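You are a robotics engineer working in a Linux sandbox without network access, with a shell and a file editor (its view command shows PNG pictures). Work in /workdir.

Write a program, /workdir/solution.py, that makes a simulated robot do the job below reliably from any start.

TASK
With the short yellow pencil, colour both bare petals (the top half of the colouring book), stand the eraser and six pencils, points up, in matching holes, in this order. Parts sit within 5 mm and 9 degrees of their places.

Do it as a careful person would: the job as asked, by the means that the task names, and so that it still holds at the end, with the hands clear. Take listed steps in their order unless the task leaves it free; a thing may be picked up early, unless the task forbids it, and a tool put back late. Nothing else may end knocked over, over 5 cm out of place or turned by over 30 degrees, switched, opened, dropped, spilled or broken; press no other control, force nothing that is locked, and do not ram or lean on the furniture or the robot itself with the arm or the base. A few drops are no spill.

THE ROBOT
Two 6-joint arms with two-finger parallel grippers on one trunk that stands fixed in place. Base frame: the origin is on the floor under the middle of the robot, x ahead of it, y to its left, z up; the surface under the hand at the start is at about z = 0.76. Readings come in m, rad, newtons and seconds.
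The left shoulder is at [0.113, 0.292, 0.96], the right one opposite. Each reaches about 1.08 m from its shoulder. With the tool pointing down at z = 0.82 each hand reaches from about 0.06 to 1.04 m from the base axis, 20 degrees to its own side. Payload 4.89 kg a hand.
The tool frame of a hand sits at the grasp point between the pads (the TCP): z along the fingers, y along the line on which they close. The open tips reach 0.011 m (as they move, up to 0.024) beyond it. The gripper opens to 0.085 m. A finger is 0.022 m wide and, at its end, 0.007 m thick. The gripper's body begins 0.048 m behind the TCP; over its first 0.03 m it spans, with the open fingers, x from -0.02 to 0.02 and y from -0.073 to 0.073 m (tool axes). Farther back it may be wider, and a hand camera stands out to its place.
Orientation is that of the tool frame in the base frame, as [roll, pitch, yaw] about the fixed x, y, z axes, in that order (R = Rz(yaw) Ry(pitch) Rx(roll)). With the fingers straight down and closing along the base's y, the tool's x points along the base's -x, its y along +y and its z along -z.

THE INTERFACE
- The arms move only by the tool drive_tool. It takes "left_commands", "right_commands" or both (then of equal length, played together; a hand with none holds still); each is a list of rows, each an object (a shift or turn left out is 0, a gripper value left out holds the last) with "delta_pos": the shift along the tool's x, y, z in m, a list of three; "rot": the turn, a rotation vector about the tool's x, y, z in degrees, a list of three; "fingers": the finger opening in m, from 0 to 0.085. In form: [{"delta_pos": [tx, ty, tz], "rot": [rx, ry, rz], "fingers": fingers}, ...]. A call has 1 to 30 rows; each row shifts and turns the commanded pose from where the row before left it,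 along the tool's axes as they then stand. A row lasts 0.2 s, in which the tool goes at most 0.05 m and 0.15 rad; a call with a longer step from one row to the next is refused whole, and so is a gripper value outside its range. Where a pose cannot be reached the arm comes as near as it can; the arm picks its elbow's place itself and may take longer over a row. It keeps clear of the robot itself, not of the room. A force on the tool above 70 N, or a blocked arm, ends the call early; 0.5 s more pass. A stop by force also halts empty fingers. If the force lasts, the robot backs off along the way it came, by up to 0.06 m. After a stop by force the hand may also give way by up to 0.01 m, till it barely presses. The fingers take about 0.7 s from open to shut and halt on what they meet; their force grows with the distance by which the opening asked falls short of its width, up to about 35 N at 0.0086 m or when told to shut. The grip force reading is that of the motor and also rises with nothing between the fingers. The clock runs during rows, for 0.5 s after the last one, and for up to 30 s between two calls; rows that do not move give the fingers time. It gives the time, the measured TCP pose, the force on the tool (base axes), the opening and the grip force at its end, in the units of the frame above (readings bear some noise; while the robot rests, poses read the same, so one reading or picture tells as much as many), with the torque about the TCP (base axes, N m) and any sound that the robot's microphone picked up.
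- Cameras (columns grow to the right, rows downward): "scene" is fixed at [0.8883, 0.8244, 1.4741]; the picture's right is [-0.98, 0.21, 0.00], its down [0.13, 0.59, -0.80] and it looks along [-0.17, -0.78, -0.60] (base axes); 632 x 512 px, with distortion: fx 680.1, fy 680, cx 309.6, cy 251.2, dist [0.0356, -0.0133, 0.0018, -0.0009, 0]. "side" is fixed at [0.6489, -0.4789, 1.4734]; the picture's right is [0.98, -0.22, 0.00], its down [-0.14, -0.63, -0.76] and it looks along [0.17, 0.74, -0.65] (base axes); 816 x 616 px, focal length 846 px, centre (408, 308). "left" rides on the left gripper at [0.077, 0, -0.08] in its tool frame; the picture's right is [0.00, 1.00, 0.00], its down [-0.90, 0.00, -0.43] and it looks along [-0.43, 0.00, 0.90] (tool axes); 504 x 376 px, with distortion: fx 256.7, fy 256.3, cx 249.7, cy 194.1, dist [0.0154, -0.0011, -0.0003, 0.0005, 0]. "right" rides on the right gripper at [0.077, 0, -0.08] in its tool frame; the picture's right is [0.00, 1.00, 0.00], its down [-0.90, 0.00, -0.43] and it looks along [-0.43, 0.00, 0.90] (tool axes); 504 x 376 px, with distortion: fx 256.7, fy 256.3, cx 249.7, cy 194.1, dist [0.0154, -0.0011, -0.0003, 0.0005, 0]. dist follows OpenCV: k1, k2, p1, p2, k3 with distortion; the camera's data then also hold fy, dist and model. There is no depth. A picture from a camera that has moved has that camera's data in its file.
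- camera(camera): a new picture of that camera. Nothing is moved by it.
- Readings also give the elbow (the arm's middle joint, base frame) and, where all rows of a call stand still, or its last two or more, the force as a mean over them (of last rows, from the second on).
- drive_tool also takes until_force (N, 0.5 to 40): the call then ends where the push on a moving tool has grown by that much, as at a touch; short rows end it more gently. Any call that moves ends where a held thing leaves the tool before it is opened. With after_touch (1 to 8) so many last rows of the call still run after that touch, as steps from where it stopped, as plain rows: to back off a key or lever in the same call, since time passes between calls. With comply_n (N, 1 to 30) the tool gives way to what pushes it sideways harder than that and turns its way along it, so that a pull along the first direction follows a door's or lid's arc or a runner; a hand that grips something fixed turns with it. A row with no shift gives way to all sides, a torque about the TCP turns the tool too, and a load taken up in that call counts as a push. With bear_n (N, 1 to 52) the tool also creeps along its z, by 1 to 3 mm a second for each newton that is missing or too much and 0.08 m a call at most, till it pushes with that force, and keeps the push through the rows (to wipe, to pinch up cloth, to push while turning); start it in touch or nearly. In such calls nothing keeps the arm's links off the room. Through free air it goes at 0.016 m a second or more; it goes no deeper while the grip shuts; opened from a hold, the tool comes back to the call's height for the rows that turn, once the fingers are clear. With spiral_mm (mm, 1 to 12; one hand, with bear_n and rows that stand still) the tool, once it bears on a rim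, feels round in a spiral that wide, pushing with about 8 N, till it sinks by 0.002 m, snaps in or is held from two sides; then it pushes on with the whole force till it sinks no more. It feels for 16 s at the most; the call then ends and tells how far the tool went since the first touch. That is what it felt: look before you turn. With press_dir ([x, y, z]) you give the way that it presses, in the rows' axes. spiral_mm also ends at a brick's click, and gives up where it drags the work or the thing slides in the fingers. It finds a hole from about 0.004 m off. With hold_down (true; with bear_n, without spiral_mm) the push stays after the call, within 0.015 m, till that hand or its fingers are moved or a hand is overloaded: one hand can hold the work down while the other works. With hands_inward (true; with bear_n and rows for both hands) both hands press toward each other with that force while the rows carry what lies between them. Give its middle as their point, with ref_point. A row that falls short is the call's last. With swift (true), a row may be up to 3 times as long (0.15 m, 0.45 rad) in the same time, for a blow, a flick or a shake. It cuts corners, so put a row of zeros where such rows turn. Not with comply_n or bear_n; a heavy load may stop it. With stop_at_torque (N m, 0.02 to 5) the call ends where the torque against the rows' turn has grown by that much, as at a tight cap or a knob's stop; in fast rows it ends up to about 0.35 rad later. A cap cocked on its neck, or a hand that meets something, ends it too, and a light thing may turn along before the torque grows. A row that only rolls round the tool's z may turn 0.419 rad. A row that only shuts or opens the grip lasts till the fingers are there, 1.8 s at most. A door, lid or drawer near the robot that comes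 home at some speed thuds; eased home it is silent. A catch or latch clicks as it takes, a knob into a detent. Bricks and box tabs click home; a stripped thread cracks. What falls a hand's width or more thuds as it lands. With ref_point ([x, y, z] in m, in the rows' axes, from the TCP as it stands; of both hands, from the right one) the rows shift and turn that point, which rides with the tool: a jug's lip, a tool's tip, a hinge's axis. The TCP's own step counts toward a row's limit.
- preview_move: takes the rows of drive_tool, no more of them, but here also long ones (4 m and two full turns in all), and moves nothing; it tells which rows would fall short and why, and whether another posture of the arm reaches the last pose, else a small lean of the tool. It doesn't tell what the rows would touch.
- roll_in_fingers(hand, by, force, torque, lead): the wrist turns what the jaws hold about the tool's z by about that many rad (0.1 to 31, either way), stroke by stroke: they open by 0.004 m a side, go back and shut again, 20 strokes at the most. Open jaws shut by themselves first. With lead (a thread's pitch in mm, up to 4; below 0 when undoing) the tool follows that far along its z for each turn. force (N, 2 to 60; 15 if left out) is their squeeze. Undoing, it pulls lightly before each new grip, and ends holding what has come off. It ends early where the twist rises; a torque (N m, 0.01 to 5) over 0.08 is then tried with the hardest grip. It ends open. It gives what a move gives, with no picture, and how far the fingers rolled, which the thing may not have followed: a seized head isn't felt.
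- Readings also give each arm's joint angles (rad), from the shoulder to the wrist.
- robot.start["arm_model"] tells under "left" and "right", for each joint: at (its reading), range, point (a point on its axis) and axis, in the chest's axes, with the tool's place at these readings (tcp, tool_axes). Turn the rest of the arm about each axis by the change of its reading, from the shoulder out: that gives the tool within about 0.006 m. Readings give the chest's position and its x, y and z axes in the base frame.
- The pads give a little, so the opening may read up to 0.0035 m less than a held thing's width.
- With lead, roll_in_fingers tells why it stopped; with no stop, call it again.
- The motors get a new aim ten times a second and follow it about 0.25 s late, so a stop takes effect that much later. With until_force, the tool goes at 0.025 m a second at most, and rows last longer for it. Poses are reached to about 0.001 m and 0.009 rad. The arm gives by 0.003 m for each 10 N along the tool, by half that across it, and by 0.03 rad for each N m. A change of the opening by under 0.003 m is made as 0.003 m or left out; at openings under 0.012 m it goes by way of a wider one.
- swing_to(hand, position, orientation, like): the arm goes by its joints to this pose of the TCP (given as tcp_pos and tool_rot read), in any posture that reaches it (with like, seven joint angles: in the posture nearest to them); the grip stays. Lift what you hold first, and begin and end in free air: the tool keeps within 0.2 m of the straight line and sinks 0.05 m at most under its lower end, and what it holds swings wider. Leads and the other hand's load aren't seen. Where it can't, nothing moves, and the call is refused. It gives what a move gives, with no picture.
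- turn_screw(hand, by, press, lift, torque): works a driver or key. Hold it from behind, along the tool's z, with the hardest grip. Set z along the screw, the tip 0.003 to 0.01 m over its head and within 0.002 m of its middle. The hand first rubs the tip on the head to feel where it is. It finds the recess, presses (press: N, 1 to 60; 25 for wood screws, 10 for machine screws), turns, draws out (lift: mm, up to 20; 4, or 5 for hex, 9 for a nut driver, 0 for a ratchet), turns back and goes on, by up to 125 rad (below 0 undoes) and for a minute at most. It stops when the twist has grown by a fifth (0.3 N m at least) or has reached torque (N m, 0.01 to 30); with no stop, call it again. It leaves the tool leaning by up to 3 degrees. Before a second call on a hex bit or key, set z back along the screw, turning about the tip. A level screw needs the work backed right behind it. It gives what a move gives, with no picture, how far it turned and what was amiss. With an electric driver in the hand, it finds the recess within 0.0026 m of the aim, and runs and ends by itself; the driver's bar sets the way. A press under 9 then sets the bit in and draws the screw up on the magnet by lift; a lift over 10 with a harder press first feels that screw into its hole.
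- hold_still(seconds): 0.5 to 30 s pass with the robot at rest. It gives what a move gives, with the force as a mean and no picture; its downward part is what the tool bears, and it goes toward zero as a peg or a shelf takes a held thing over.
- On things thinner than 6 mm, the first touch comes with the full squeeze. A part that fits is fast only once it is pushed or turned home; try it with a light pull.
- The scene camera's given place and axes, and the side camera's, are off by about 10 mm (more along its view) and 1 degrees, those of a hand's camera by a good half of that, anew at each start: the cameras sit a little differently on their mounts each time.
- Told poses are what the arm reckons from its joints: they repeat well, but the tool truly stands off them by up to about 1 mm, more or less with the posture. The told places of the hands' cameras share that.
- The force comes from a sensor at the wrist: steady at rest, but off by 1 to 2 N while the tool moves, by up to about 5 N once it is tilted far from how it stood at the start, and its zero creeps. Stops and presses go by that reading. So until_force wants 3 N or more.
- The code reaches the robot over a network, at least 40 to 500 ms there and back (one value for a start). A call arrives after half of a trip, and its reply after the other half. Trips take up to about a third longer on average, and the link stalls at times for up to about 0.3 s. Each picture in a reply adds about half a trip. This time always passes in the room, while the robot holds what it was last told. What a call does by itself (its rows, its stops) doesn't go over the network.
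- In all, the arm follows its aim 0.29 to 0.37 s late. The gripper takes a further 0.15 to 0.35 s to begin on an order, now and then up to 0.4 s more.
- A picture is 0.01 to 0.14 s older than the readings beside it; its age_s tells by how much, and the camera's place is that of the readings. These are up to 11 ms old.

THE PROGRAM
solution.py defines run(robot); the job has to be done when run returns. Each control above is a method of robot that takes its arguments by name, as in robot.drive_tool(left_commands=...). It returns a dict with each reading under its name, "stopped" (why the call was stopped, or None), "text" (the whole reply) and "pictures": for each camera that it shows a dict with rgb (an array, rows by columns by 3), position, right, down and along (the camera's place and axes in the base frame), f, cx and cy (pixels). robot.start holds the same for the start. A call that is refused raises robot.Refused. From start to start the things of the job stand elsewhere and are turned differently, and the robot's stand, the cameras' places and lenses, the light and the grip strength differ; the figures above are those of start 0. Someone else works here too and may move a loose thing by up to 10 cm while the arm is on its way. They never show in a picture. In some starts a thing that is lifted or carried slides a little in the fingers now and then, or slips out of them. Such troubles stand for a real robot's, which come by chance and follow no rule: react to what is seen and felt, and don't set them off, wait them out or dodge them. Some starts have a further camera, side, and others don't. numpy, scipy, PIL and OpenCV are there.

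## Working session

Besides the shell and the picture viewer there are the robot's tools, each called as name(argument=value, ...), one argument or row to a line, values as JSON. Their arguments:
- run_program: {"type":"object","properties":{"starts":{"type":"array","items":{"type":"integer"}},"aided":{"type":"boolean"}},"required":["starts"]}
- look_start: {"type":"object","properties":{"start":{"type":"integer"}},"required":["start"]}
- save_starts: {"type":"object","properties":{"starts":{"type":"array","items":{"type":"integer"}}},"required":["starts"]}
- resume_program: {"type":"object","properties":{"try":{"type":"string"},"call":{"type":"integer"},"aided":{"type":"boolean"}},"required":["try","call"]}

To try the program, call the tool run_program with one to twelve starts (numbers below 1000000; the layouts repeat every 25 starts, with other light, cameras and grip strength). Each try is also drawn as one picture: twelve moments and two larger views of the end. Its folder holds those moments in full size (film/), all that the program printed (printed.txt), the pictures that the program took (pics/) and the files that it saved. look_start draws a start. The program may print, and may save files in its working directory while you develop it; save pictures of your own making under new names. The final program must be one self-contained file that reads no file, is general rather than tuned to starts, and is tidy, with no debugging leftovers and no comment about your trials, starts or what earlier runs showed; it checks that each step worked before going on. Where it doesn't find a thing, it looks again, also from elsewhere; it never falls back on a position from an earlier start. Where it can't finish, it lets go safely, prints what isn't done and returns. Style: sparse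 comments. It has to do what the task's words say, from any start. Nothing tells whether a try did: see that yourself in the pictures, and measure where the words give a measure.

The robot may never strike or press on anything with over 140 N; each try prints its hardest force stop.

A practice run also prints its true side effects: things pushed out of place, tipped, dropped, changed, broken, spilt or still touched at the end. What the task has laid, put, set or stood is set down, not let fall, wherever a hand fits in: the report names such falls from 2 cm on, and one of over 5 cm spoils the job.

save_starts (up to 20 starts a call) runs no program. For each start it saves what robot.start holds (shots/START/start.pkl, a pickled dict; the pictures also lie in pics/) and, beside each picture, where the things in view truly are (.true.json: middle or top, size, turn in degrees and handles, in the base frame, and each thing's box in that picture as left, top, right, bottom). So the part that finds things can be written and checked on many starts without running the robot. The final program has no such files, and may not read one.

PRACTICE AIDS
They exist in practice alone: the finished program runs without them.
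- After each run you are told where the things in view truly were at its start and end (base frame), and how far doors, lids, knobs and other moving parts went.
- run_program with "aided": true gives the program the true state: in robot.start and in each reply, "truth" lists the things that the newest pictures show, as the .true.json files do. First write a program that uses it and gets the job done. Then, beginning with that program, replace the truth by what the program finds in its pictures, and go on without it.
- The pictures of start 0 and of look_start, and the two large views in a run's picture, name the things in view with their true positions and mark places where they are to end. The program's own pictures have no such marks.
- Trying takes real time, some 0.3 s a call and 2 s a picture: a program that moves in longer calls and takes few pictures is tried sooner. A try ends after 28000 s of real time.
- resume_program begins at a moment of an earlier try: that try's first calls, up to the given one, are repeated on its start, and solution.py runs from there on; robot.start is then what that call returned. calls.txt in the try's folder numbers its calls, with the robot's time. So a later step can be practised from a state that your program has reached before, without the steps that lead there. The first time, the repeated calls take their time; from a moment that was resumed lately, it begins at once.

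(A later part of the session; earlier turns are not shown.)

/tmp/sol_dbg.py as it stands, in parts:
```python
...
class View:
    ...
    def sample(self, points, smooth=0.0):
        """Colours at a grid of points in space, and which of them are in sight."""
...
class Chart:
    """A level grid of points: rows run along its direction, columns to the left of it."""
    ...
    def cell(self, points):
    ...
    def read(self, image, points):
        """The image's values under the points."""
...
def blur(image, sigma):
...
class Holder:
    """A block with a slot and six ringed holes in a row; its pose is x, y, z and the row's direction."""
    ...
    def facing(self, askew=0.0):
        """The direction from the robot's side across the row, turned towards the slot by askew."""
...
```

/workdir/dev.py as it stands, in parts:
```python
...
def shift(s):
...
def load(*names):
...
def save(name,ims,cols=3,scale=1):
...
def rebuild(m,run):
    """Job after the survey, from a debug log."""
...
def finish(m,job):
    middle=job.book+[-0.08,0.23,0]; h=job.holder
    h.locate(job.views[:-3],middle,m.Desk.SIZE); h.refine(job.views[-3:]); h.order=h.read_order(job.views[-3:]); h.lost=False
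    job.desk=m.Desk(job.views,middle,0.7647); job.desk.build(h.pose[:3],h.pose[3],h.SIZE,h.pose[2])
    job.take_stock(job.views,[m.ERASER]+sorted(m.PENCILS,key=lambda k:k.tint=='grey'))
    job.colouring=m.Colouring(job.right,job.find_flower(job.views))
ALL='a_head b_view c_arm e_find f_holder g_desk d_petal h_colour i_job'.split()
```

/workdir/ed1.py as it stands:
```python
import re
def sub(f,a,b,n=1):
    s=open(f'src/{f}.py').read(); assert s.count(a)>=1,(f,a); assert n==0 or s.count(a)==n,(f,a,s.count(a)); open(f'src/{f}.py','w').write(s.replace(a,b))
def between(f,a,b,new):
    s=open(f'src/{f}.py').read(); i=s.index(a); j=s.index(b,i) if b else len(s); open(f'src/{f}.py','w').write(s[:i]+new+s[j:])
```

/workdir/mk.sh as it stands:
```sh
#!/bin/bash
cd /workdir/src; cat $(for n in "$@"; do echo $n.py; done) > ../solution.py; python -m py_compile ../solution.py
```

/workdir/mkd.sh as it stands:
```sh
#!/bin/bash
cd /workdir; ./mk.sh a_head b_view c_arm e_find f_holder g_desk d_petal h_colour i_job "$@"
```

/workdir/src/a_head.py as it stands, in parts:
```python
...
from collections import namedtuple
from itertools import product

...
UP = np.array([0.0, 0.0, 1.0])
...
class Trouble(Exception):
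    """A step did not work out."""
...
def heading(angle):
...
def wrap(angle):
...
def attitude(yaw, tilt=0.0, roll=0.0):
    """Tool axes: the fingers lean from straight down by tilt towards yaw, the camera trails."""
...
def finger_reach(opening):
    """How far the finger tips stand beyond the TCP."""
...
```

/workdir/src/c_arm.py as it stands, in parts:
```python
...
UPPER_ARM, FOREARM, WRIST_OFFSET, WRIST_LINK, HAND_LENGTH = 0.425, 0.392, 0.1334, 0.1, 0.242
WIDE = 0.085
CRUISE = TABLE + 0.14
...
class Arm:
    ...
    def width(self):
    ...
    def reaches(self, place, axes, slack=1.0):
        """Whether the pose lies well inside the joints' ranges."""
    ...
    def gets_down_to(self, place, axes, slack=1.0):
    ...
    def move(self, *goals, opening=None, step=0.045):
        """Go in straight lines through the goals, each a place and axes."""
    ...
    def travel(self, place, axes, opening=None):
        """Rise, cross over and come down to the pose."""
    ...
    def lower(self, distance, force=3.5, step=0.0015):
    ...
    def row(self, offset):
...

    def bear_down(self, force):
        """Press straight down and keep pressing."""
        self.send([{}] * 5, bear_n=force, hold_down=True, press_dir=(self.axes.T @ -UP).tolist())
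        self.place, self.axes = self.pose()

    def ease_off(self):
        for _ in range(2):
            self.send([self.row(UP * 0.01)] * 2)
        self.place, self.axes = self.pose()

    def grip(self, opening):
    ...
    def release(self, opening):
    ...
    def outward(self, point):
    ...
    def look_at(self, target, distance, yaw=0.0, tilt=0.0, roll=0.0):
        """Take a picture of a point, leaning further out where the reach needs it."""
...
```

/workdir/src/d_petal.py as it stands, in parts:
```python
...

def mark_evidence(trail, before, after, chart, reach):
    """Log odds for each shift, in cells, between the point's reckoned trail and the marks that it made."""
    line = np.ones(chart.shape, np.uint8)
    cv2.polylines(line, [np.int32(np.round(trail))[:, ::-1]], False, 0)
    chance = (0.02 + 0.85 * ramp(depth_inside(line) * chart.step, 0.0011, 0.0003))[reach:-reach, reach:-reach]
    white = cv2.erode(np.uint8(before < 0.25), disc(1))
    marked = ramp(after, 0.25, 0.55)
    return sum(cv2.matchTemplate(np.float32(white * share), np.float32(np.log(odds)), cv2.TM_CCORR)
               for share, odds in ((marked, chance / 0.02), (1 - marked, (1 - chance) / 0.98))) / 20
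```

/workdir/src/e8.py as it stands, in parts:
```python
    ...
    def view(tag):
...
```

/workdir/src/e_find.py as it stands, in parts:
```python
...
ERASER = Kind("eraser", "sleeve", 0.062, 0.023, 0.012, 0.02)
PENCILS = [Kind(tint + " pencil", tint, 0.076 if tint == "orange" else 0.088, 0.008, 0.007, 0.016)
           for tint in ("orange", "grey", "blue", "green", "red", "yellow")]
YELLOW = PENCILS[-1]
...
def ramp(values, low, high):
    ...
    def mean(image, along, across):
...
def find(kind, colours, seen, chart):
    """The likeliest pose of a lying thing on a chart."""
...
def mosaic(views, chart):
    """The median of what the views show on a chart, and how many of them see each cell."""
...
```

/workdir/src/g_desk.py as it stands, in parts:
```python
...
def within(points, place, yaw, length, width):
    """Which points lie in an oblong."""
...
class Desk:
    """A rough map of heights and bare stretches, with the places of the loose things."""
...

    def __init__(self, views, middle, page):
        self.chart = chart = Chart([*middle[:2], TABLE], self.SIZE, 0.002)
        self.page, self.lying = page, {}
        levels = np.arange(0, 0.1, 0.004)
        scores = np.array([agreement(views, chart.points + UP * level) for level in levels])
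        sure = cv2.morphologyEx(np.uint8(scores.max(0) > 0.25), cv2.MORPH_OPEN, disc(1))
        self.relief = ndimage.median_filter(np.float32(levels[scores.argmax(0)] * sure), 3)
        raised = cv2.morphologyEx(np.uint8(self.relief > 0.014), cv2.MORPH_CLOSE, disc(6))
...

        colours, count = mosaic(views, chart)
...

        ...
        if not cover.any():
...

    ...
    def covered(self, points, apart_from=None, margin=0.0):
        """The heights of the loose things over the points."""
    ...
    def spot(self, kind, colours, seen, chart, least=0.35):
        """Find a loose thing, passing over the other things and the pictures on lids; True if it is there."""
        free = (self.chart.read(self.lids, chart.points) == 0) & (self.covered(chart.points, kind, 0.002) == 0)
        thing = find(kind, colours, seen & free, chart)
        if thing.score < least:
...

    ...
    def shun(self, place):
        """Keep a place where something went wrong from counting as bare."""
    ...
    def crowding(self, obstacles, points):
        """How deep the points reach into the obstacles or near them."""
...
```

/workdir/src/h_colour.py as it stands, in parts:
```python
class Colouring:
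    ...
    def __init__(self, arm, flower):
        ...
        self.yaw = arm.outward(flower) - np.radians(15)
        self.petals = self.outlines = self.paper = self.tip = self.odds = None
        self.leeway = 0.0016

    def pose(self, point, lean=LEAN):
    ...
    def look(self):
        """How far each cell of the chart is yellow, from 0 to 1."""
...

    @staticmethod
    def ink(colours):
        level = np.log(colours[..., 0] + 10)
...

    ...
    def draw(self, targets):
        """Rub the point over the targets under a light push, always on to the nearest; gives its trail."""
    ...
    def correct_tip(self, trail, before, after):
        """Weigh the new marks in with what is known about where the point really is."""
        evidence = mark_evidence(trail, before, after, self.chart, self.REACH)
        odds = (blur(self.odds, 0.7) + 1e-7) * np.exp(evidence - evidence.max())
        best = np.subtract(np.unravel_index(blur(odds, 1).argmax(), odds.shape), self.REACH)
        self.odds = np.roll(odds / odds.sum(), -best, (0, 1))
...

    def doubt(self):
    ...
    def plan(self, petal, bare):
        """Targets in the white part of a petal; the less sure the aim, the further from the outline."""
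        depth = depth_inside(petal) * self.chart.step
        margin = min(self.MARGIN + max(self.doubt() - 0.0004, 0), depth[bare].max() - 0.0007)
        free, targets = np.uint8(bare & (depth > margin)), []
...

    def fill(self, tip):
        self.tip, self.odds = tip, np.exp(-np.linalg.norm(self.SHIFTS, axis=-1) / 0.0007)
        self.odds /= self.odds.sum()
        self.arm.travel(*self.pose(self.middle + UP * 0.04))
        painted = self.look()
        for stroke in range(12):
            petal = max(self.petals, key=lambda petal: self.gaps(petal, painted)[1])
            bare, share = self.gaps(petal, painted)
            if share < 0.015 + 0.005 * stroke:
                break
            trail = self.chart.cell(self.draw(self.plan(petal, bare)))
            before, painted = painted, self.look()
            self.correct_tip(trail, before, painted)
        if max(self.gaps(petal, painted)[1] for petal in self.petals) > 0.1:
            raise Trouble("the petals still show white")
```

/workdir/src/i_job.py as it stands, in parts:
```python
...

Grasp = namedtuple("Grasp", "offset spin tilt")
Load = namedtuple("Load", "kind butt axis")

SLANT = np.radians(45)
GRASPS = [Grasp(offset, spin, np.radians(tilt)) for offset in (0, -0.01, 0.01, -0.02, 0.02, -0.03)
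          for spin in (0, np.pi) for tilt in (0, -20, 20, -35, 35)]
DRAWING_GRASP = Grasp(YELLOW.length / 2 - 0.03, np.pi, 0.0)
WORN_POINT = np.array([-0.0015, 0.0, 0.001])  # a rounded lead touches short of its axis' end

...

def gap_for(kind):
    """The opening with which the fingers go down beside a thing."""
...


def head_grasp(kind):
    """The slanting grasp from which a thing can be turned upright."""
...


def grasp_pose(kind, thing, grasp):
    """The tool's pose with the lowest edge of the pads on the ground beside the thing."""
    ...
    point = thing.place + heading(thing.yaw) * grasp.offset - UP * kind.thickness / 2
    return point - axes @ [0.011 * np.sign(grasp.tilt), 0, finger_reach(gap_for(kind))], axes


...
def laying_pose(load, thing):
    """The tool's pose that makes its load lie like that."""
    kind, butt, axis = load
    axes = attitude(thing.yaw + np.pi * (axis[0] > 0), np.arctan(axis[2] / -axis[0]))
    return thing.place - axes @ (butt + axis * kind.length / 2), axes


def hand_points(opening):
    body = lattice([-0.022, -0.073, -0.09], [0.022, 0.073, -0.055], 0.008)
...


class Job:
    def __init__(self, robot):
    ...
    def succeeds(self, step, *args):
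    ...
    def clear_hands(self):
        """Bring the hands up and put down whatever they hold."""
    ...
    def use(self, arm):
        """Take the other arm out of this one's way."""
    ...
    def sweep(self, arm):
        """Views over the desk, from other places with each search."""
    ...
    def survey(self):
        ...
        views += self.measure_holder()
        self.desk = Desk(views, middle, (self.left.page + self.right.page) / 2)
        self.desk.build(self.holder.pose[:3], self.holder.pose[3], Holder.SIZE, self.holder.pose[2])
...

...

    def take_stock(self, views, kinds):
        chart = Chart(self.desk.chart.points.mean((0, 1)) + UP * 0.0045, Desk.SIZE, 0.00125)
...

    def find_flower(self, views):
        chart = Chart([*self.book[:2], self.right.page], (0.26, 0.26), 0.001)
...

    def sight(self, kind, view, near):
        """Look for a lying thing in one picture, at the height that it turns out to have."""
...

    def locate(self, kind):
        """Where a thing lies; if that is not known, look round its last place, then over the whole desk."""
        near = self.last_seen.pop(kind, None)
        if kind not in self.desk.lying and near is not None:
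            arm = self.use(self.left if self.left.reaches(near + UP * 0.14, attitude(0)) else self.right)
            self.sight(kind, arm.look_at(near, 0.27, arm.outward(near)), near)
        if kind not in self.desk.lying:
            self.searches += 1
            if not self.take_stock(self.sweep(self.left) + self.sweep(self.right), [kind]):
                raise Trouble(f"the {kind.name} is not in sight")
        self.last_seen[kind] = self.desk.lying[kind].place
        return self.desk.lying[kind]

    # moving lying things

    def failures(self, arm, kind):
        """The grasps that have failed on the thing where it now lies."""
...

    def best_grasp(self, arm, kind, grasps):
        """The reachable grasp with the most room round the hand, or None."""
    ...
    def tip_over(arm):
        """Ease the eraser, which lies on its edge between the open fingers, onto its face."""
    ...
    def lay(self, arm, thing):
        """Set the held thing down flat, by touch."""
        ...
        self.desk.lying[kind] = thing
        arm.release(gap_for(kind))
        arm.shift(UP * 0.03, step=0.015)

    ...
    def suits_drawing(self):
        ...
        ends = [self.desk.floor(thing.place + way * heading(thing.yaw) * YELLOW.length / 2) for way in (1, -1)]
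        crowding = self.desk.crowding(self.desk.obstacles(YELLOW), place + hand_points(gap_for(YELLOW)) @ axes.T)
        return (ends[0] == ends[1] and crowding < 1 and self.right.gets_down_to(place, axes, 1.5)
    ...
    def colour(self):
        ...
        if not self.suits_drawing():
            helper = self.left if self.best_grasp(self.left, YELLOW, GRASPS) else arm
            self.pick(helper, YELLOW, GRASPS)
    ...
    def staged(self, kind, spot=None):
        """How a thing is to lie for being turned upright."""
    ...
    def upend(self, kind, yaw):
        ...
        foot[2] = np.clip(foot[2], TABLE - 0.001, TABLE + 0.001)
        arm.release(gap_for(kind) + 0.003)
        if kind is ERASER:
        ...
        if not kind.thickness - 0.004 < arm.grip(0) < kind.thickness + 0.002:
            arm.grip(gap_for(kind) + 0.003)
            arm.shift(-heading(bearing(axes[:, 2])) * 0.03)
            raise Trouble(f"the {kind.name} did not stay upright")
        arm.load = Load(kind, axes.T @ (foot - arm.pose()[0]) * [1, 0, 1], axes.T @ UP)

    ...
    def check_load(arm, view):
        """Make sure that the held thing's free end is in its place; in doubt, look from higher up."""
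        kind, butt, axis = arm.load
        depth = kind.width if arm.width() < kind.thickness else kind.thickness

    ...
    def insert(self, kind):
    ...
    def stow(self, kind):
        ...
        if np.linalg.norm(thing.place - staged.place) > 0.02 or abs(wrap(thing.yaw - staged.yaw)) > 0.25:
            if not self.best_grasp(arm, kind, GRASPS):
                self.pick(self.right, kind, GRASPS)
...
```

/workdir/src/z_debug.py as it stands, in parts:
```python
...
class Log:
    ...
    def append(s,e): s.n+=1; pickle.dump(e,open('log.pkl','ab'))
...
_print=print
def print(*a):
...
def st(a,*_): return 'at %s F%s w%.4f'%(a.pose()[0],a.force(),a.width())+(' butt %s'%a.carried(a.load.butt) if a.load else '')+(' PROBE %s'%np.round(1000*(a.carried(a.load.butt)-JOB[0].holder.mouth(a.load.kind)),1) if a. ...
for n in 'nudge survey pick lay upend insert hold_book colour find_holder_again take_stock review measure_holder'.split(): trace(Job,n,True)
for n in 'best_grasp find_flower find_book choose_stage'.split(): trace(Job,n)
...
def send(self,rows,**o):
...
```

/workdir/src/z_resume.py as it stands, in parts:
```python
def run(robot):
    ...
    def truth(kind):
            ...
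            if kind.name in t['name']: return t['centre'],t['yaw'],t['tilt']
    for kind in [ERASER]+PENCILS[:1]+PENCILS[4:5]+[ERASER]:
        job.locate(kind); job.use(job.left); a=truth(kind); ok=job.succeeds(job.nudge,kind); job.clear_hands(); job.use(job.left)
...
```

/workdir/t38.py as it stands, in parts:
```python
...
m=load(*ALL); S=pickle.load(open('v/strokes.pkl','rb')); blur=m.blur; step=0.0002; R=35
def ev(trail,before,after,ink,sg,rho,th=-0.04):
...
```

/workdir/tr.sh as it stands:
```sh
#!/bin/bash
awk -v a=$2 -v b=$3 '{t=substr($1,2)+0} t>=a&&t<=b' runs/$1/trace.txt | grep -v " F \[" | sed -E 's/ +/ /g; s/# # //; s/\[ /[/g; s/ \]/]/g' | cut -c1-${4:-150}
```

```bash
cd /workdir; cat > t39.py <<'E'
from t38 import *
for run,i,t,b,a,ink,tip,yaw in S:
    if run in('72','65','77') and i>2 or run=='84' and 5<=i<=12: continue
    e,g,tot=ev(t,b,a,ink,0.0006,0.15); k=np.unravel_index(e.argmax(),e.shape); sh=(np.array(k)-R)*0.2
    w=np.exp((e-e.max())/4); w/=w.sum(); P=np.moveaxis(np.indices(e.shape),0,-1)*0.2; sd=np.sqrt((w*((P-np.array(k)*0.2)**2).sum(-1)).sum())
    tt=tip*1000+m.attitude(yaw,np.radians(42)).T@np.r_[sh,0]
    print(run,i,len(t),'e %.0f of %.0f g %.1f'%(e.max(),tot,g[k]),'shift',sh.round(1),'sd %.2f'%sd,'tip',tt.round(1))
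E
python t39.py
```

```text
61 2 37 e 97 of 184 g 0.7 shift [-1.4  1.8] sd 0.50 tip [29.9  2.  21.8]
61 3 74 e 427 of 963 g 1.1 shift [ 1.4 -0.4] sd 0.32 tip [28.9  1.  22.2]
61 5 32 e 28 of 96 g 0.6 shift [-2.   1.6] sd 1.55 tip [30.8  1.9 21.8]
61 6 8 e 0 of 258 g 0.4 shift [-1.8  2.6] sd 7.34 tip [27.  -0.3 25. ]
61 8 28 e 34 of 177 g 0.8 shift [-3.8  1.2] sd 1.17 tip [30.2  1.7 18.4]
61 9 71 e 337 of 688 g 0.9 shift [-0.4 -0.4] sd 0.48 tip [30.1  1.6 18. ]
61 10 32 e 45 of 124 g 0.7 shift [ 0.4 -0.6] sd 1.16 tip [29.6  1.  18.4]
61 11 24 e 76 of 102 g 1.4 shift [-0.6 -1. ] sd 0.83 tip [30.2  0.6 18.1]
61 12 13 e 29 of 70 g 1.0 shift [ 0.  -0.2] sd 1.37 tip [29.6  1.1 18.6]
65 1 36 e 144 of 412 g 0.7 shift [0.8 0.4] sd 0.40 tip [27.6  0.4 22. ]
65 2 76 e 423 of 496 g 1.0 shift [-0.2  0.8] sd 0.49 tip [27.7  1.2 22.3]
67 1 35 e 176 of 352 g 0.9 shift [-1.4  1.4] sd 0.36 tip [29.3  1.5 20.7]
67 2 76 e 534 of 699 g 1.1 shift [ 1.  -0.2] sd 0.33 tip [28.5  0.8 21.6]
67 3 75 e 312 of 429 g 0.9 shift [-0.8  0.2] sd 0.32 tip [29.1  1.2 20.5]
67 4 32 e 120 of 152 g 1.3 shift [ 0.  -0.4] sd 0.42 tip [28.6  0.6 20.8]
67 5 19 e 80 of 267 g 1.2 shift [0. 0.] sd 0.78 tip [28.6  0.8 20.8]
71 1 35 e 204 of 448 g 0.8 shift [-1.   0.4] sd 0.34 tip [28.7  0.5 20.7]
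71 2 76 e 555 of 649 g 1.0 shift [ 0.4 -0.2] sd 0.39 tip [28.  -0.1 21. ]
71 3 74 e 314 of 378 g 0.9 shift [ 0.2 -0.2] sd 0.43 tip [28.  -0.4 21.2]
71 4 27 e 39 of 76 g 0.9 shift [-0.4 -0.4] sd 0.94 tip [28.  -0.8 20.6]
71 5 14 e 39 of 59 g 1.4 shift [-0.2  0. ] sd 0.76 tip [27.9 -0.4 20.6]
72 1 36 e 97 of 446 g 0.6 shift [-2.   0.2] sd 0.48 tip [29.5  0.6 20.1]
72 2 69 e 562 of 706 g 1.1 shift [ 0.8 -0.6] sd 0.30 tip [28.6 -0.2 20.6]
77 1 36 e 218 of 336 g 0.9 shift [-1.  -1.2] sd 0.39 tip [29.4 -1.1 21.1]
77 2 75 e 446 of 528 g 1.0 shift [1.2 0.6] sd 0.31 tip [28.2 -0.1 22. ]
84 1 39 e 1 of 134 g 0.4 shift [-3.6 -1. ] sd 9.48 tip [31.8 -0.7 20. ]
84 2 12 e 13 of 199 g 0.4 shift [-7.   1.8] sd 10.57 tip [30.9 -1.  21.3]
84 3 10 e 0 of 201 g 0.4 shift [ 7.  -1.4] sd 7.05 tip [18.6 -1.  32.1]
84 4 12 e -0 of 196 g 0.4 shift [7.  5.4] sd 7.66 tip [15.5  2.1 34.9]
84 14 23 e 74 of 213 g 0.8 shift [-2.4 -0.8] sd 0.49 tip [30.6 -0.6 20.6]
84 15 99 e 456 of 611 g 0.9 shift [ 0.8 -0.2] sd 0.44 tip [29.7 -0.5 21. ]
84 16 68 e 472 of 518 g 1.1 shift [0. 0.] sd 0.40 tip [30.  -0.4 20.8]
84 17 37 e 154 of 271 g 1.5 shift [ 0.2 -0.4] sd 0.43 tip [29.8 -0.8 20.7]
```

```bash
cd /workdir; python - <<'E'
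from ed1 import *
between('d_petal','def mark_evidence',None,'''def mark_evidence(trail, fresh, blank, chart, reach):
    """Log odds for each shift, in cells, between the point's reckoned trail and the fresh marks on blank paper."""
    rubbed = np.zeros(chart.shape, np.float32)
    for start, end in zip(trail, trail[1:]):
        np.add.at(rubbed, tuple(np.int32(np.linspace(start, end, 12).round()).T), np.linalg.norm(end - start) / 12)
    expected = 1 - np.exp(-blur(rubbed, 0.0006 / chart.step) / 0.15)[reach:-reach, reach:-reach]
    found = cv2.matchTemplate(np.float32(blank * fresh), expected, cv2.TM_CCORR)
    possible = cv2.matchTemplate(np.float32(blank ** 2), expected ** 2, cv2.TM_CCORR)
    strength = np.clip(found / (possible + 0.001), 0.15, 1.5)
    return strength * (2 * found - strength * possible) / 8
''')
sub('h_colour','''        evidence = mark_evidence(trail, before, after, self.chart, self.REACH)
        odds = (blur(self.odds, 0.7) + 1e-7) * np.exp(evidence - evidence.max())
''','''        blank = (1 - before) * (self.outlines > -0.04)
        evidence = mark_evidence(trail, after - before, blank, self.chart, self.REACH)
        odds = (blur(self.odds, 1) + 1e-8) * np.exp(evidence - evidence.max())
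''')
sub('h_colour','''self.MARGIN + max(self.doubt() - 0.0004, 0), depth[bare].max() - 0.0007)''','''self.MARGIN + 1.3 * max(self.doubt() - 0.0005, 0), depth[bare].max() - 0.0009)''')
between('h_colour','    def fill',None,'''    def fill(self, tip):
        # a new grip leaves the sideways error as it was, since the jaws centre the pencil
        self.tip = tip + [0, np.clip(self.tip[1], -0.0015, 0.0015), 0]
        self.odds = np.exp(-np.linalg.norm(self.SHIFTS, axis=-1) / 0.0007)
        self.odds /= self.odds.sum()
        self.arm.travel(*self.pose(self.middle + UP * 0.04))
        painted, white = self.look(), []
        while True:
            gaps = [(*self.gaps(petal, painted), petal) for petal in self.petals]
            bare, share, petal = max(gaps, key=lambda gap: gap[1])
            white.append(sum(gap[1] for gap in gaps))
            if share < 0.01 + 0.005 * len(white) or len(white) > 2 and white[-1] > white[-3] - 0.02:
                break
            trail = self.chart.cell(self.draw(self.plan(petal, bare)))
            before, painted = painted, self.look()
            self.correct_tip(trail, before, painted)
        if share > 0.08:
            raise Trouble("the petals still show white")
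''')
sub('h_colour','''        self.petals = self.outlines = self.paper = self.tip = self.odds = None
        self.leeway = 0.0016''','''        self.petals = self.outlines = self.paper = self.odds = None
        self.tip, self.leeway = np.zeros(3), 0.0016''')
sub('i_job','WORN_POINT = np.array([-0.0015, 0.0, 0.001])','WORN_POINT = np.array([-0.0008, 0.0, 0.0003])')

# desk knows the holder
sub('g_desk','''    def __init__(self, views, middle, page):''','''    def __init__(self, views, middle, page, holder):''')
sub('g_desk','''        self.page, self.lying = page, {}''','''        self.page, self.holder, self.lying = page, holder, {}''')
sub('g_desk','''        """Find a loose thing, passing over the other things and the pictures on lids; True if it is there."""
        free = (self.chart.read(self.lids, chart.points) == 0) & (self.covered(chart.points, kind, 0.002) == 0)
''','''        """Find a loose thing, passing over the others, the holder and the pictures on lids; True if it is there."""
        free = (self.chart.read(self.lids, chart.points) == 0) & (self.covered(chart.points, kind, 0.002) == 0)
        free &= ~within(chart.points, self.holder.pose[:3], self.holder.pose[3], *np.add(Holder.SIZE, 0.012))
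''')
sub('i_job','''Desk(views, middle, (self.left.page + self.right.page) / 2)''','''Desk(views, middle, (self.left.page + self.right.page) / 2, self.holder)''')
between('i_job','    def take_stock','    def find_flower','''    def take_stock(self, views, kinds, ruled_out=None):
        chart = Chart(self.desk.chart.points.mean((0, 1)) + UP * 0.0045, Desk.SIZE, 0.00125)
        colours, count = mosaic(views, chart)
        if ruled_out is not None:
            count[within(chart.points, ruled_out, 0.0, 0.05, 0.05)] = 0
        return all([self.desk.spot(kind, colours, count > 0, chart, 0.2) for kind in kinds])

''')
between('i_job','    def locate','    # moving lying','''    def locate(self, kind):
        """Where a thing lies; if that is not known, look round its last place, then over the rest of the desk."""
        near = self.last_seen.pop(kind, None)
        if kind not in self.desk.lying and near is not None:
            arm = self.use(self.left if self.left.reaches(near + UP * 0.14, attitude(0)) else self.right)
            self.sight(kind, arm.look_at(near, 0.27, arm.outward(near)), near)
        if kind in self.desk.lying and not any(self.reachable(arm, kind, GRASPS) for arm in self.arms):
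            near = self.desk.lying.pop(kind).place
        if kind not in self.desk.lying:
            self.searches += 1
            if not self.take_stock(self.sweep(self.left) + self.sweep(self.right), [kind], near):
                raise Trouble(f"the {kind.name} is not in sight")
        self.last_seen[kind] = self.desk.lying[kind].place
        return self.desk.lying[kind]

''')
E
grep -n "gap_for\|Load(\|\.load\b" src/i_job.py | wc -l
```

```text
22
```

```bash
cd /workdir; python - <<'E'
from ed1 import *
between('i_job','Grasp = namedtuple','DRAWING_GRASP =','''Grasp = namedtuple("Grasp", "offset spin tilt")

SLANT, CLEARANCE = np.radians(45), 0.008
GRASPS = [Grasp(offset, *np.radians([spin, tilt])) for offset in (0, -0.01, 0.01, -0.02, 0.02, -0.03)
          for spin in (0, 180) + (90, -90) * (offset == 0) for tilt in (0, -20, 20, -35, 35)]
''')
between('i_job','def gap_for','def head_grasp','''class Load(namedtuple("Load", "kind butt spin tilt")):
    """A held thing: its butt in the tool frame, and the tool's attitude to it when it lies flat."""

    @property
    def axis(self):
        return attitude(self.spin, self.tilt)[0]


def span(kind, grasp):
    """What lies between the pads: a thing's width, or its length if it is taken by the ends."""
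    return kind.length if abs(np.sin(grasp.spin)) > 0.5 else kind.width


''')
sub('i_job','finger_reach(gap_for(kind))], axes','finger_reach(span(kind, grasp) + CLEARANCE)], axes')
between('i_job','''    kind, butt, axis = load
''','def hand_points','''    axes = attitude(thing.yaw + load.spin, load.tilt)
    return thing.place - axes @ (load.butt + load.axis * load.kind.length / 2), axes


@cache
''')
sub('a_head','from itertools import product','from functools import cache\nfrom itertools import product')
between('i_job','    def best_grasp','    @staticmethod\n    def tip_over','''    def reachable(self, arm, kind, grasps):
        return [grasp for grasp in grasps if -kind.length / 2 + 0.01 < grasp.offset < kind.length / 2 - 0.012
                and span(kind, grasp) < 0.07 and arm.gets_down_to(*grasp_pose(kind, self.desk.lying[kind], grasp))]

    def best_grasp(self, arm, kind, grasps):
        """The reachable grasp with the most room round the hand, or None."""
        thing, obstacles = self.desk.lying[kind], self.desk.obstacles(kind)

        def cost(grasp):
            (place, axes), width = grasp_pose(kind, thing, grasp), span(kind, grasp)
            rearward = (place - HAND_LENGTH * axes[:, 2] - self.holder.pose[:3]) @ heading(self.holder.facing())
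            return (self.desk.crowding(obstacles, place + hand_points(width + CLEARANCE) @ axes.T)
                    + 40 * abs(grasp.offset) + 2.5 * abs(grasp.tilt) + 2.5 * (width > kind.width)
                    + 8 * ramp(rearward, -0.12, 0.0) + 0.15 * abs(wrap(thing.yaw + grasp.spin - arm.outward(place)))
                    + sum(2.5 + 3 * (grasp == other) for other in self.failures(arm, kind)
                          if other.offset == grasp.offset and span(kind, other) == width))

        return min(self.reachable(arm, kind, grasps), key=cost, default=None)

    def aim(self, arm, kind, grasps, hover):
        """Go over a lying thing and look, till it is seen where it was expected; gives the grasp for it."""
        for _ in range(4):
            expected, grasp = self.locate(kind), self.best_grasp(arm, kind, grasps)
            if grasp is None:
                raise Trouble(f"no way to take the {kind.name}")
            place, axes = grasp_pose(kind, expected, grasp)
            above = np.r_[place[:2], hover]
            behind = above - axes[:, 2] * [0.12, 0.12, 0]
            self.use(arm).travel(behind if grasp.tilt > 0 and arm.reaches(behind, axes) else above, axes, WIDE)
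            if not self.sight(kind, arm.look(), expected.place):
                self.failed.append((arm, expected.place, grasp))
                raise Trouble(f"the {kind.name} was not there")
            thing = self.locate(kind)
            if np.linalg.norm(thing.place - expected.place) < 0.008 and abs(wrap(thing.yaw - expected.yaw)) < 0.2:
                return thing, grasp
        raise Trouble(f"the {kind.name} does not keep its place")

    def pick(self, arm, kind, grasps, hover=CRUISE):
        """Feel down beside a lying thing and take it."""
        if arm.load:
            raise Trouble("the hand is not free")
        thing, grasp = self.aim(arm, kind, grasps, hover)
        (place, axes), width = grasp_pose(kind, thing, grasp), span(kind, grasp)
        arm.move((np.r_[place[:2], hover], axes), opening=width + CLEARANCE)
        self.failed.append((arm, thing.place, grasp))
        touched = arm.lower(hover - place[2] - 0.03, step=0.005) or arm.lower(0.04, step=0.0017)
        if not touched or arm.place[2] - place[2] > 0.0055:
            self.desk.shun(thing.place)
            raise Trouble(f"no room beside the {kind.name}")
        lift = UP * (kind is ERASER) * (0.0005 + finger_reach(width) - finger_reach(width + CLEARANCE))
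        if lift.any():
            arm.shift(lift)
        held = arm.grip(0)
        del self.desk.lying[kind]
        if not width - 0.004 < held < width + 0.002:
            arm.grip(width + CLEARANCE)
            if kind is ERASER and abs(held - kind.thickness) < 0.003:
                self.tip_over(arm)
            self.desk.shun(thing.place)
            raise Trouble(f"missed the {kind.name}")
        middle = axes.T @ (thing.place - place - lift) * [1, 0, 1]
        arm.load = Load(kind, middle - axes.T @ heading(thing.yaw) * kind.length / 2, grasp.spin, grasp.tilt)
        arm.shift(UP * 0.012, step=0.006)
        self.failed.pop()

    def free_up(self, kind):
        """Where a thing lies; a pencil on which grasps keep failing is first drawn into the open."""
        self.locate(kind)
        misses = sum(len(self.failures(arm, kind)) for arm in self.arms)
        if kind is not ERASER and misses >= 2 + 2 * len(self.failures(None, kind)):
            self.drag(kind)
        return self.locate(kind)

    def drag(self, kind):
        """Slide a pencil under the shut finger tips, the way that gives most room."""
        thing, obstacles, options = self.locate(kind), self.desk.obstacles(kind), []
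        shaft = thing.place + np.outer(np.linspace(-0.5, 0.5, 12) * kind.length, heading(thing.yaw))
        for arm, spin, tilt, angle in product(self.arms, (0, np.pi), (0, 0.35, 0.6), range(0, 360, 45)):
            place, axes = grasp_pose(kind, thing, Grasp(-0.005, spin, tilt))
            way = 0.032 * heading(thing.yaw + np.radians(angle))
            if (tilt == 0 or angle % 180 == 0) and arm.gets_down_to(place, axes) and arm.gets_down_to(place + way, axes):
                points = np.vstack([shaft, place + hand_points(kind.width + CLEARANCE) @ axes.T])
                cost = sum(self.desk.crowding(obstacles, points + way * share) for share in (0.3, 0.6, 1))
                options.append((cost + 3 * tilt + 8 * self.failures(None, kind).count(angle), arm, angle, place, axes, way))
        if not options:
            return
        _, arm, angle, place, axes, way = min(options, key=lambda option: option[0])
        self.failed.append((None, thing.place, angle))
        self.use(arm).travel(np.r_[place[:2], CRUISE], axes)
        arm.grip(0)
        touched = arm.lower(CRUISE - place[2] - 0.03, step=0.005) or arm.lower(0.03, step=0.0017)
        del self.desk.lying[kind]
        if touched and arm.place[2] < place[2] + kind.thickness + 0.005:
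            arm.bear_down(3.5, way)
            arm.ease_off()

''')
sub('i_job','''        arm.release(gap_for(kind))
        arm.shift(UP * 0.03''','''        arm.release(arm.width() + CLEARANCE)
        arm.shift(UP * 0.03''')
sub('i_job','hand_points(gap_for(YELLOW))','hand_points(YELLOW.width + CLEARANCE)')
sub('i_job','arm.release(gap_for(kind) + 0.003)','arm.release(kind.width + 0.011)')
sub('i_job','arm.grip(gap_for(kind) + 0.003)','arm.grip(kind.width + 0.011)')
sub('i_job','''        arm.load = Load(kind, axes.T @ (foot - arm.pose()[0]) * [1, 0, 1], axes.T @ UP)''','''        arm.load = Load(kind, axes.T @ (foot - arm.pose()[0]) * [1, 0, 1], 0.0, -np.arcsin(-axes[2, 2]))''')
sub('i_job','''        kind, butt, axis = arm.load
''','''        kind, butt, axis = arm.load.kind, arm.load.butt, arm.load.axis
''')
sub('i_job','if self.best_grasp(self.left, YELLOW, GRASPS) else','if self.reachable(self.left, YELLOW, GRASPS) else')
sub('i_job','if not self.best_grasp(arm, kind, GRASPS):','if not self.reachable(arm, kind, GRASPS):')
between('c_arm','    def bear_down','    def ease_off','''    def bear_down(self, force, slide=(0, 0, 0)):
        """Press straight down, slide along if asked, and keep pressing."""
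        rows = [self.row(np.divide(slide, 8))] * 8
        self.send(rows, bear_n=force, hold_down=True, press_dir=(self.axes.T @ -UP).tolist())
        self.place, self.axes = self.pose()

''')
sub('z_debug',"'nudge survey","'drag survey")
s=open('dev.py').read().replace("m.Desk(job.views,middle,0.7647)","m.Desk(job.views,middle,0.7647,h)"); open('dev.py','w').write(s)
E
grep -n "gap_for" src/[a-i]_*.py; python - <<'E'
import sys; sys.path.insert(0,'/workdir')
from dev import *
m=load(*ALL)
for t in (np.radians(40),m.SLANT):
    ax=m.attitude(0.3,t); print(ax.T@m.UP, m.Load(None,0,0.0,-np.arcsin(-ax[2,2])).axis)
for g in m.GRASPS[:20:3]:
    ax=m.attitude(0.3+g.spin,g.tilt); print(ax.T@m.heading(0.3)-m.Load(None,0,g.spin,g.tilt).axis)
print(len(m.GRASPS))
E
cat runs/023_start56/calls.txt | sed -n 158,166p | cut -c1-150; grep -n "hold_book\|> pick left sleeve" runs/023_start56/trace.txt | head
```

```text
[-0.6428  0.     -0.766 ] [-0.6428  0.     -0.766 ]
[-0.7071  0.     -0.7071] [-0.7071  0.     -0.7071]
[ 0. -0.  0.]
[ 0. -0.  0.]
[ 0. -0.  0.]
[ 0. -0.  0.]
[ 0.  0. -0.]
[0. 0. 0.]
[0. 0. 0.]
70
158 284.3 s drive_tool
159 284.3 s camera
160 286.6 s drive_tool
161 290.9 s drive_tool
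162 294.4 s drive_tool
163 295.8 s drive_tool
164 297.5 s drive_tool
165 297.6 s camera
166 299.2 s drive_tool
23:t124   > hold_book
106:t277 > pick left sleeve .
115:t296 > pick left sleeve .
127:t308 > pick left sleeve .
136:t318 > pick left sleeve .
145:t328 > pick left sleeve .
398:t906 > pick left sleeve .
```

```bash
cd /workdir; python - <<'E'
from ed1 import *
between('z_resume','    for kind in [ERASER]+PENCILS[:1]',None,'''    def endwise(kind):
        job.pick(job.left,kind,[g for g in GRASPS if span(kind,g)>kind.width]); job.lay(job.left,job.staged(kind))
    for kind in [ERASER]+PENCILS[:1]+PENCILS[2:3]+PENCILS[4:5]+[ERASER]:
        job.locate(kind); job.use(job.left); a=truth(kind); ok=job.succeeds(endwise if kind is ERASER else job.drag,kind); job.clear_hands(); job.use(job.left)
        if kind is ERASER: job.locate(kind)
        _print(kind.name,ok,job.failed and job.failed[-1][2],a,truth(kind))
''')
E
./mkd.sh z_debug z_resume
```

```text
(no output)
```

resume_program(
  try="023_start56",
  call=163,
  aided=true,
)

```text
start 56: the program ran to its end; ended at 520 s after 133 calls; force stops 0; side effects: none; picture: runs/030_start56/film.png
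truly, at the start (base frame, m): short yellow pencil middle [0.682, -0.059, 0.763], turned 137.0 degrees; top half of the colouring book middle [0.796, -0.231, 0.764], turned to -0.0 degrees (shut 0.0, open 178.0); white eraser middle [0.835, -0.032, 0.766], turned -75.0 degrees; short red pencil middle [0.801, 0.049, 0.763], turned 179.0 degrees; short green pencil middle [0.587, -0.145, 0.763], turned -115.0 degrees; short blue pencil middle [0.7, 0.063, 0.763], turned 143.0 degrees; short grey pencil middle [0.592, -0.056, 0.763], turned 150.0 degrees; worn orange pencil middle [0.753, -0.017, 0.763], turned -177.0 degrees; rubber stamp middle [0.71, 0.39, 0.798], turned -82.0 degrees; pencil tin lid middle [0.723, 0.19, 0.778], turned to -0.0 degrees (shut 0.0, open 112.0); blue pencil tin middle [0.725, 0.19, 0.768], turned -90.0 degrees; pearl hair pin middle [0.782, -0.361, 0.763], turned -90.0 degrees; red fabric rose middle [0.832, -0.389, 0.783], turned -90.0 degrees; colouring book middle [0.794, -0.214, 0.761], turned -90.0 degrees; sharpener switch middle [0.742, -0.572, 0.87], slid to 0.0 (shut 0.0, open 0.016); white fabric blossom middle [0.792, -0.431, 0.769], turned -90.0 degrees
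truly, at the end (base frame, m): short yellow pencil middle [0.571, -0.288, 0.763], turned 178.0 degrees; top half of the colouring book middle [0.797, -0.231, 0.764], turned to -0.0 degrees (shut 0.0, open 178.0); white eraser middle [0.86, -0.065, 0.766], turned -78.0 degrees; short red pencil middle [0.8, 0.018, 0.763], turned 179.0 degrees; short green pencil middle [0.587, -0.145, 0.763], turned -115.0 degrees; short blue pencil middle [0.672, 0.056, 0.763], turned 144.0 degrees; short grey pencil middle [0.592, -0.056, 0.763], turned 150.0 degrees; worn orange pencil middle [0.725, -0.018, 0.763], turned -178.0 degrees; pencil stand middle [0.912, -0.017, 0.779], turned -90.0 degrees; white rose arrangement middle [0.878, -0.152, 0.807], turned -90.0 degrees; pink daisy tin middle [0.887, -0.152, 0.792], turned -90.0 degrees; pencil shaving middle [0.876, 0.115, 0.767], turned 120.0 degrees; pencil shaving middle [0.895, 0.106, 0.767], turned -90.0 degrees; white dish middle [0.89, 0.12, 0.774], turned -90.0 degrees; pencil shaving middle [0.885, 0.134, 0.767], turned 50.0 degrees; pencil shaving middle [0.904, 0.124, 0.767], turned -20.0 degrees
truly, parts that move: top half of the colouring book turns from 0 (shut) to 178 (open) degrees: -0 at the start, -0 to -0 on the way, -0 at the end; pencil tin lid turns from 0 (shut) to 112 (open) degrees: -0 at the start, -0 to -0 on the way, -0 at the end; sharpener switch slides from 0 (shut) to 16 (open) mm: 0 at the start, 0 to 0 on the way, 0 at the end; shavings drawer slides from 0 (shut) to 42 (open) mm: 0 at the start, 0 to 0 on the way, 0 at the end
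t418 PRINT endwise: no room beside the eraser
eraser False Grasp(offset=0, spin=np.float64(-1.5707963267948966), tilt=np.float64(0.3490658503988659)) ([0.86, -0.065, 0.766], -78.0, 0) ([0.86, -0.065, 0.766], -78.0, 0)
orange pencil True 0 ([0.753, -0.017, 0.763], -177.0, 0) ([0.725, -0.018, 0.763], -178.0, 0)
blue pencil True 45 ([0.7, 0.063, 0.763], 143.0, 0) ([0.672, 0.056, 0.763], 144.0, 0)
red pencil True 90 ([0.801, 0.049, 0.763], 179.0, 0) ([0.8, 0.018, 0.763], 179.0, 0)
t516 PRINT endwise: no room beside the eraser
eraser False Grasp(offset=0, spin=np.float64(-1.5707963267948966), tilt=np.float64(0.6108652381980153)) ([0.86, -0.065, 0.766], -78.0, 0) ([0.86, -0.065, 0.766], -78.0, 0)
```

```bash
cd /workdir; ./tr.sh 030_start56 400 418 140; grep -A4 "> drag" runs/030_start56/trace.txt | sed -E 's/ +/ /g' | cut -c1-120 | head -6; grep -c STOP runs/030_start56/trace.txt
python - <<'E'
from ed1 import *
between('z_resume','    for kind in [ERASER]+PENCILS[:1]',None,'''    kind=ERASER; job.succeeds(job.pick,job.left,kind,GRASPS); job.clear_hands()
    for tilt in (0,20,35):
        job.use(job.left); job.locate(kind); a=truth(kind)
        ok=job.succeeds(job.pick,job.left,kind,[g for g in GRASPS if span(kind,g)>kind.width and abs(g.tilt-np.radians(tilt))<0.01]); job.clear_hands(); job.use(job.left); job.locate(kind)
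        _print(kind.name,ok,a,truth(kind),job.desk.lying[kind])
''')
E
./mkd.sh z_debug z_resume
```

```text
t408 > pick left sleeve .
t408 best_grasp left sleeve -> G(0.000,-90,20) 
t410 TRUE [0.86, -0.065, 0.766] yaw -78.0 tilt 0 [0.76, 0.772] view 31
t410 spot sleeve -> True ([0.8592 -0.0647 0.766],-1.4251,0.6570)
t410 spot sleeve -> True ([0.861 -0.0452 0.766],1.2806,0.5736)
t416 feel left [-0. -0. -0.0912] 3.5000 0.0050 -> False at [0.8662 -0.0457 0.8102] F[1.4 -0.6 1.6] w0.0705
t418 feel left [-0. -0. -0.04] 3.5000 0.0017 -> True at [0.866 -0.0457 0.8099] F[1. -0.9 0.8] w0.0705
t418 PRINT endwise: no room beside the eraser
t422 > drag orange
t429 grip left 0 -> 0.0000 at [ 0.7573 -0.0157 0.9004] F[ 0.2 0.1 -0.4] w0.0000
t433 feel left [-0. -0. -0.0857] 3.5000 0.0050 -> False at [ 0.7574 -0.0157 0.8137] F[0.2 0. 0. ] w0.0000
t437 feel left [-0. -0. -0.03] 3.5000 0.0017 -> True at [ 0.7577 -0.0158 0.7897] F[0.5 0. 0.4] w0.0000
t449 > drag blue
t456 grip left 0 -> 0.0000 at [0.7026 0.0596 0.8987] F[ 0.2 0. -0.3] w0.0000
0
```

resume_program(
  try="023_start56",
  call=163,
  aided=true,
)

```text
start 56: the program ran to its end; ended at 448 s after 101 calls; force stops 0; side effects: none; picture: runs/031_start56/film.png
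truly, at the start (base frame, m): short yellow pencil middle [0.682, -0.059, 0.763], turned 137.0 degrees; top half of the colouring book middle [0.796, -0.231, 0.764], turned to -0.0 degrees (shut 0.0, open 178.0); white eraser middle [0.835, -0.032, 0.766], turned -75.0 degrees; short red pencil middle [0.801, 0.049, 0.763], turned 179.0 degrees; short green pencil middle [0.587, -0.145, 0.763], turned -115.0 degrees; short blue pencil middle [0.7, 0.063, 0.763], turned 143.0 degrees; short grey pencil middle [0.592, -0.056, 0.763], turned 150.0 degrees; worn orange pencil middle [0.753, -0.017, 0.763], turned -177.0 degrees; rubber stamp middle [0.71, 0.39, 0.798], turned -82.0 degrees; pencil tin lid middle [0.723, 0.19, 0.778], turned to -0.0 degrees (shut 0.0, open 112.0); blue pencil tin middle [0.725, 0.19, 0.768], turned -90.0 degrees; pearl hair pin middle [0.782, -0.361, 0.763], turned -90.0 degrees; red fabric rose middle [0.832, -0.389, 0.783], turned -90.0 degrees; colouring book middle [0.794, -0.214, 0.761], turned -90.0 degrees; sharpener switch middle [0.742, -0.572, 0.87], slid to 0.0 (shut 0.0, open 0.016); white fabric blossom middle [0.792, -0.431, 0.769], turned -90.0 degrees
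truly, at the end (base frame, m): short yellow pencil middle [0.571, -0.288, 0.763], turned 178.0 degrees; top half of the colouring book middle [0.797, -0.231, 0.764], turned to -0.0 degrees (shut 0.0, open 178.0); white eraser middle [0.86, -0.065, 0.766], turned -78.0 degrees; short red pencil middle [0.801, 0.049, 0.763], turned 179.0 degrees; short green pencil middle [0.587, -0.145, 0.763], turned -115.0 degrees; short blue pencil middle [0.7, 0.063, 0.763], turned 143.0 degrees; short grey pencil middle [0.592, -0.056, 0.763], turned 150.0 degrees; worn orange pencil middle [0.753, -0.017, 0.763], turned -177.0 degrees; pencil stand middle [0.912, -0.017, 0.779], turned -90.0 degrees; white rose arrangement middle [0.878, -0.152, 0.807], turned -90.0 degrees; pink daisy tin middle [0.887, -0.152, 0.792], turned -90.0 degrees; pencil shaving middle [0.876, 0.115, 0.767], turned 120.0 degrees; pencil shaving middle [0.895, 0.106, 0.767], turned -90.0 degrees; white dish middle [0.89, 0.12, 0.774], turned -90.0 degrees; pencil shaving middle [0.885, 0.134, 0.767], turned 50.0 degrees; pencil shaving middle [0.904, 0.124, 0.767], turned -20.0 degrees
truly, parts that move: top half of the colouring book turns from 0 (shut) to 178 (open) degrees: -0 at the start, -0 to -0 on the way, -0 at the end; pencil tin lid turns from 0 (shut) to 112 (open) degrees: -0 at the start, -0 to -0 on the way, -0 at the end; sharpener switch slides from 0 (shut) to 16 (open) mm: 0 at the start, 0 to 0 on the way, 0 at the end; shavings drawer slides from 0 (shut) to 42 (open) mm: 0 at the start, 0 to 0 on the way, 0 at the end
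t417 PRINT pick: no room beside the eraser
t419 PRINT pick: no way to take the eraser
eraser False ([0.86, -0.065, 0.766], -78.0, 0) ([0.86, -0.065, 0.766], -78.0, 0) Sighting(place=array([ 0.8605, -0.0452,  0.766 ]), yaw=np.float64(1.2946370614359175), score=0.587796151638031)
t430 PRINT pick: no room beside the eraser
eraser False ([0.86, -0.065, 0.766], -78.0, 0) ([0.86, -0.065, 0.766], -78.0, 0) Sighting(place=array([ 0.8605, -0.0449,  0.766 ]), yaw=np.float64(1.3006370614359177), score=0.5932656526565552)
t445 PRINT pick: no room beside the eraser
eraser False ([0.86, -0.065, 0.766], -78.0, 0) ([0.86, -0.065, 0.766], -78.0, 0) Sighting(place=array([ 0.8601, -0.045 ,  0.766 ]), yaw=np.float64(1.3536370614359168), score=0.5876245498657227)
```

```bash
cd /workdir; cat > t40.py <<'E'
from dev import *
m=load(*ALL); A=[];B=[];C=[]
for run in ('031_start56','030_start56'):
    job=rebuild(m,run); L=job.log
    ks=[k for k,e in enumerate(L) if e[0]=='view' and not e[2].startswith('survey')]
    for k in ks[:6 if run<'031x' and run>'031' else 2]:
        v=job.view(k); ch=m.Chart([0.86,-0.065,0.766],(0.14,0.14),0.00055); c,s=v.sample(ch.points); b,h=m.evidence(m.ERASER,c,ch.step)
        t=m.find(m.ERASER,c,s,ch); print(k,t.place[:2],round(np.degrees(t.yaw)),round(t.score,2))
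        z=slice(48,-48); A.append(c[z,z]*1.3); B.append(np.dstack([h,h*0,b])[z,z]*255)
save('a',A+B,8)
E
python t40.py
```

```text
Traceback (most recent call last):
  File "/workdir/t40.py", line 4, in <module>
    job=rebuild(m,run); L=job.log
  File "/workdir/dev.py", line 75, in rebuild
    else: D=pickle.load(open(f'/workdir/runs/{run}/log.pkl','rb')); L=D['log']
                                                                      ~^^^^^^^
TypeError: tuple indices must be integers or slices, not str
```

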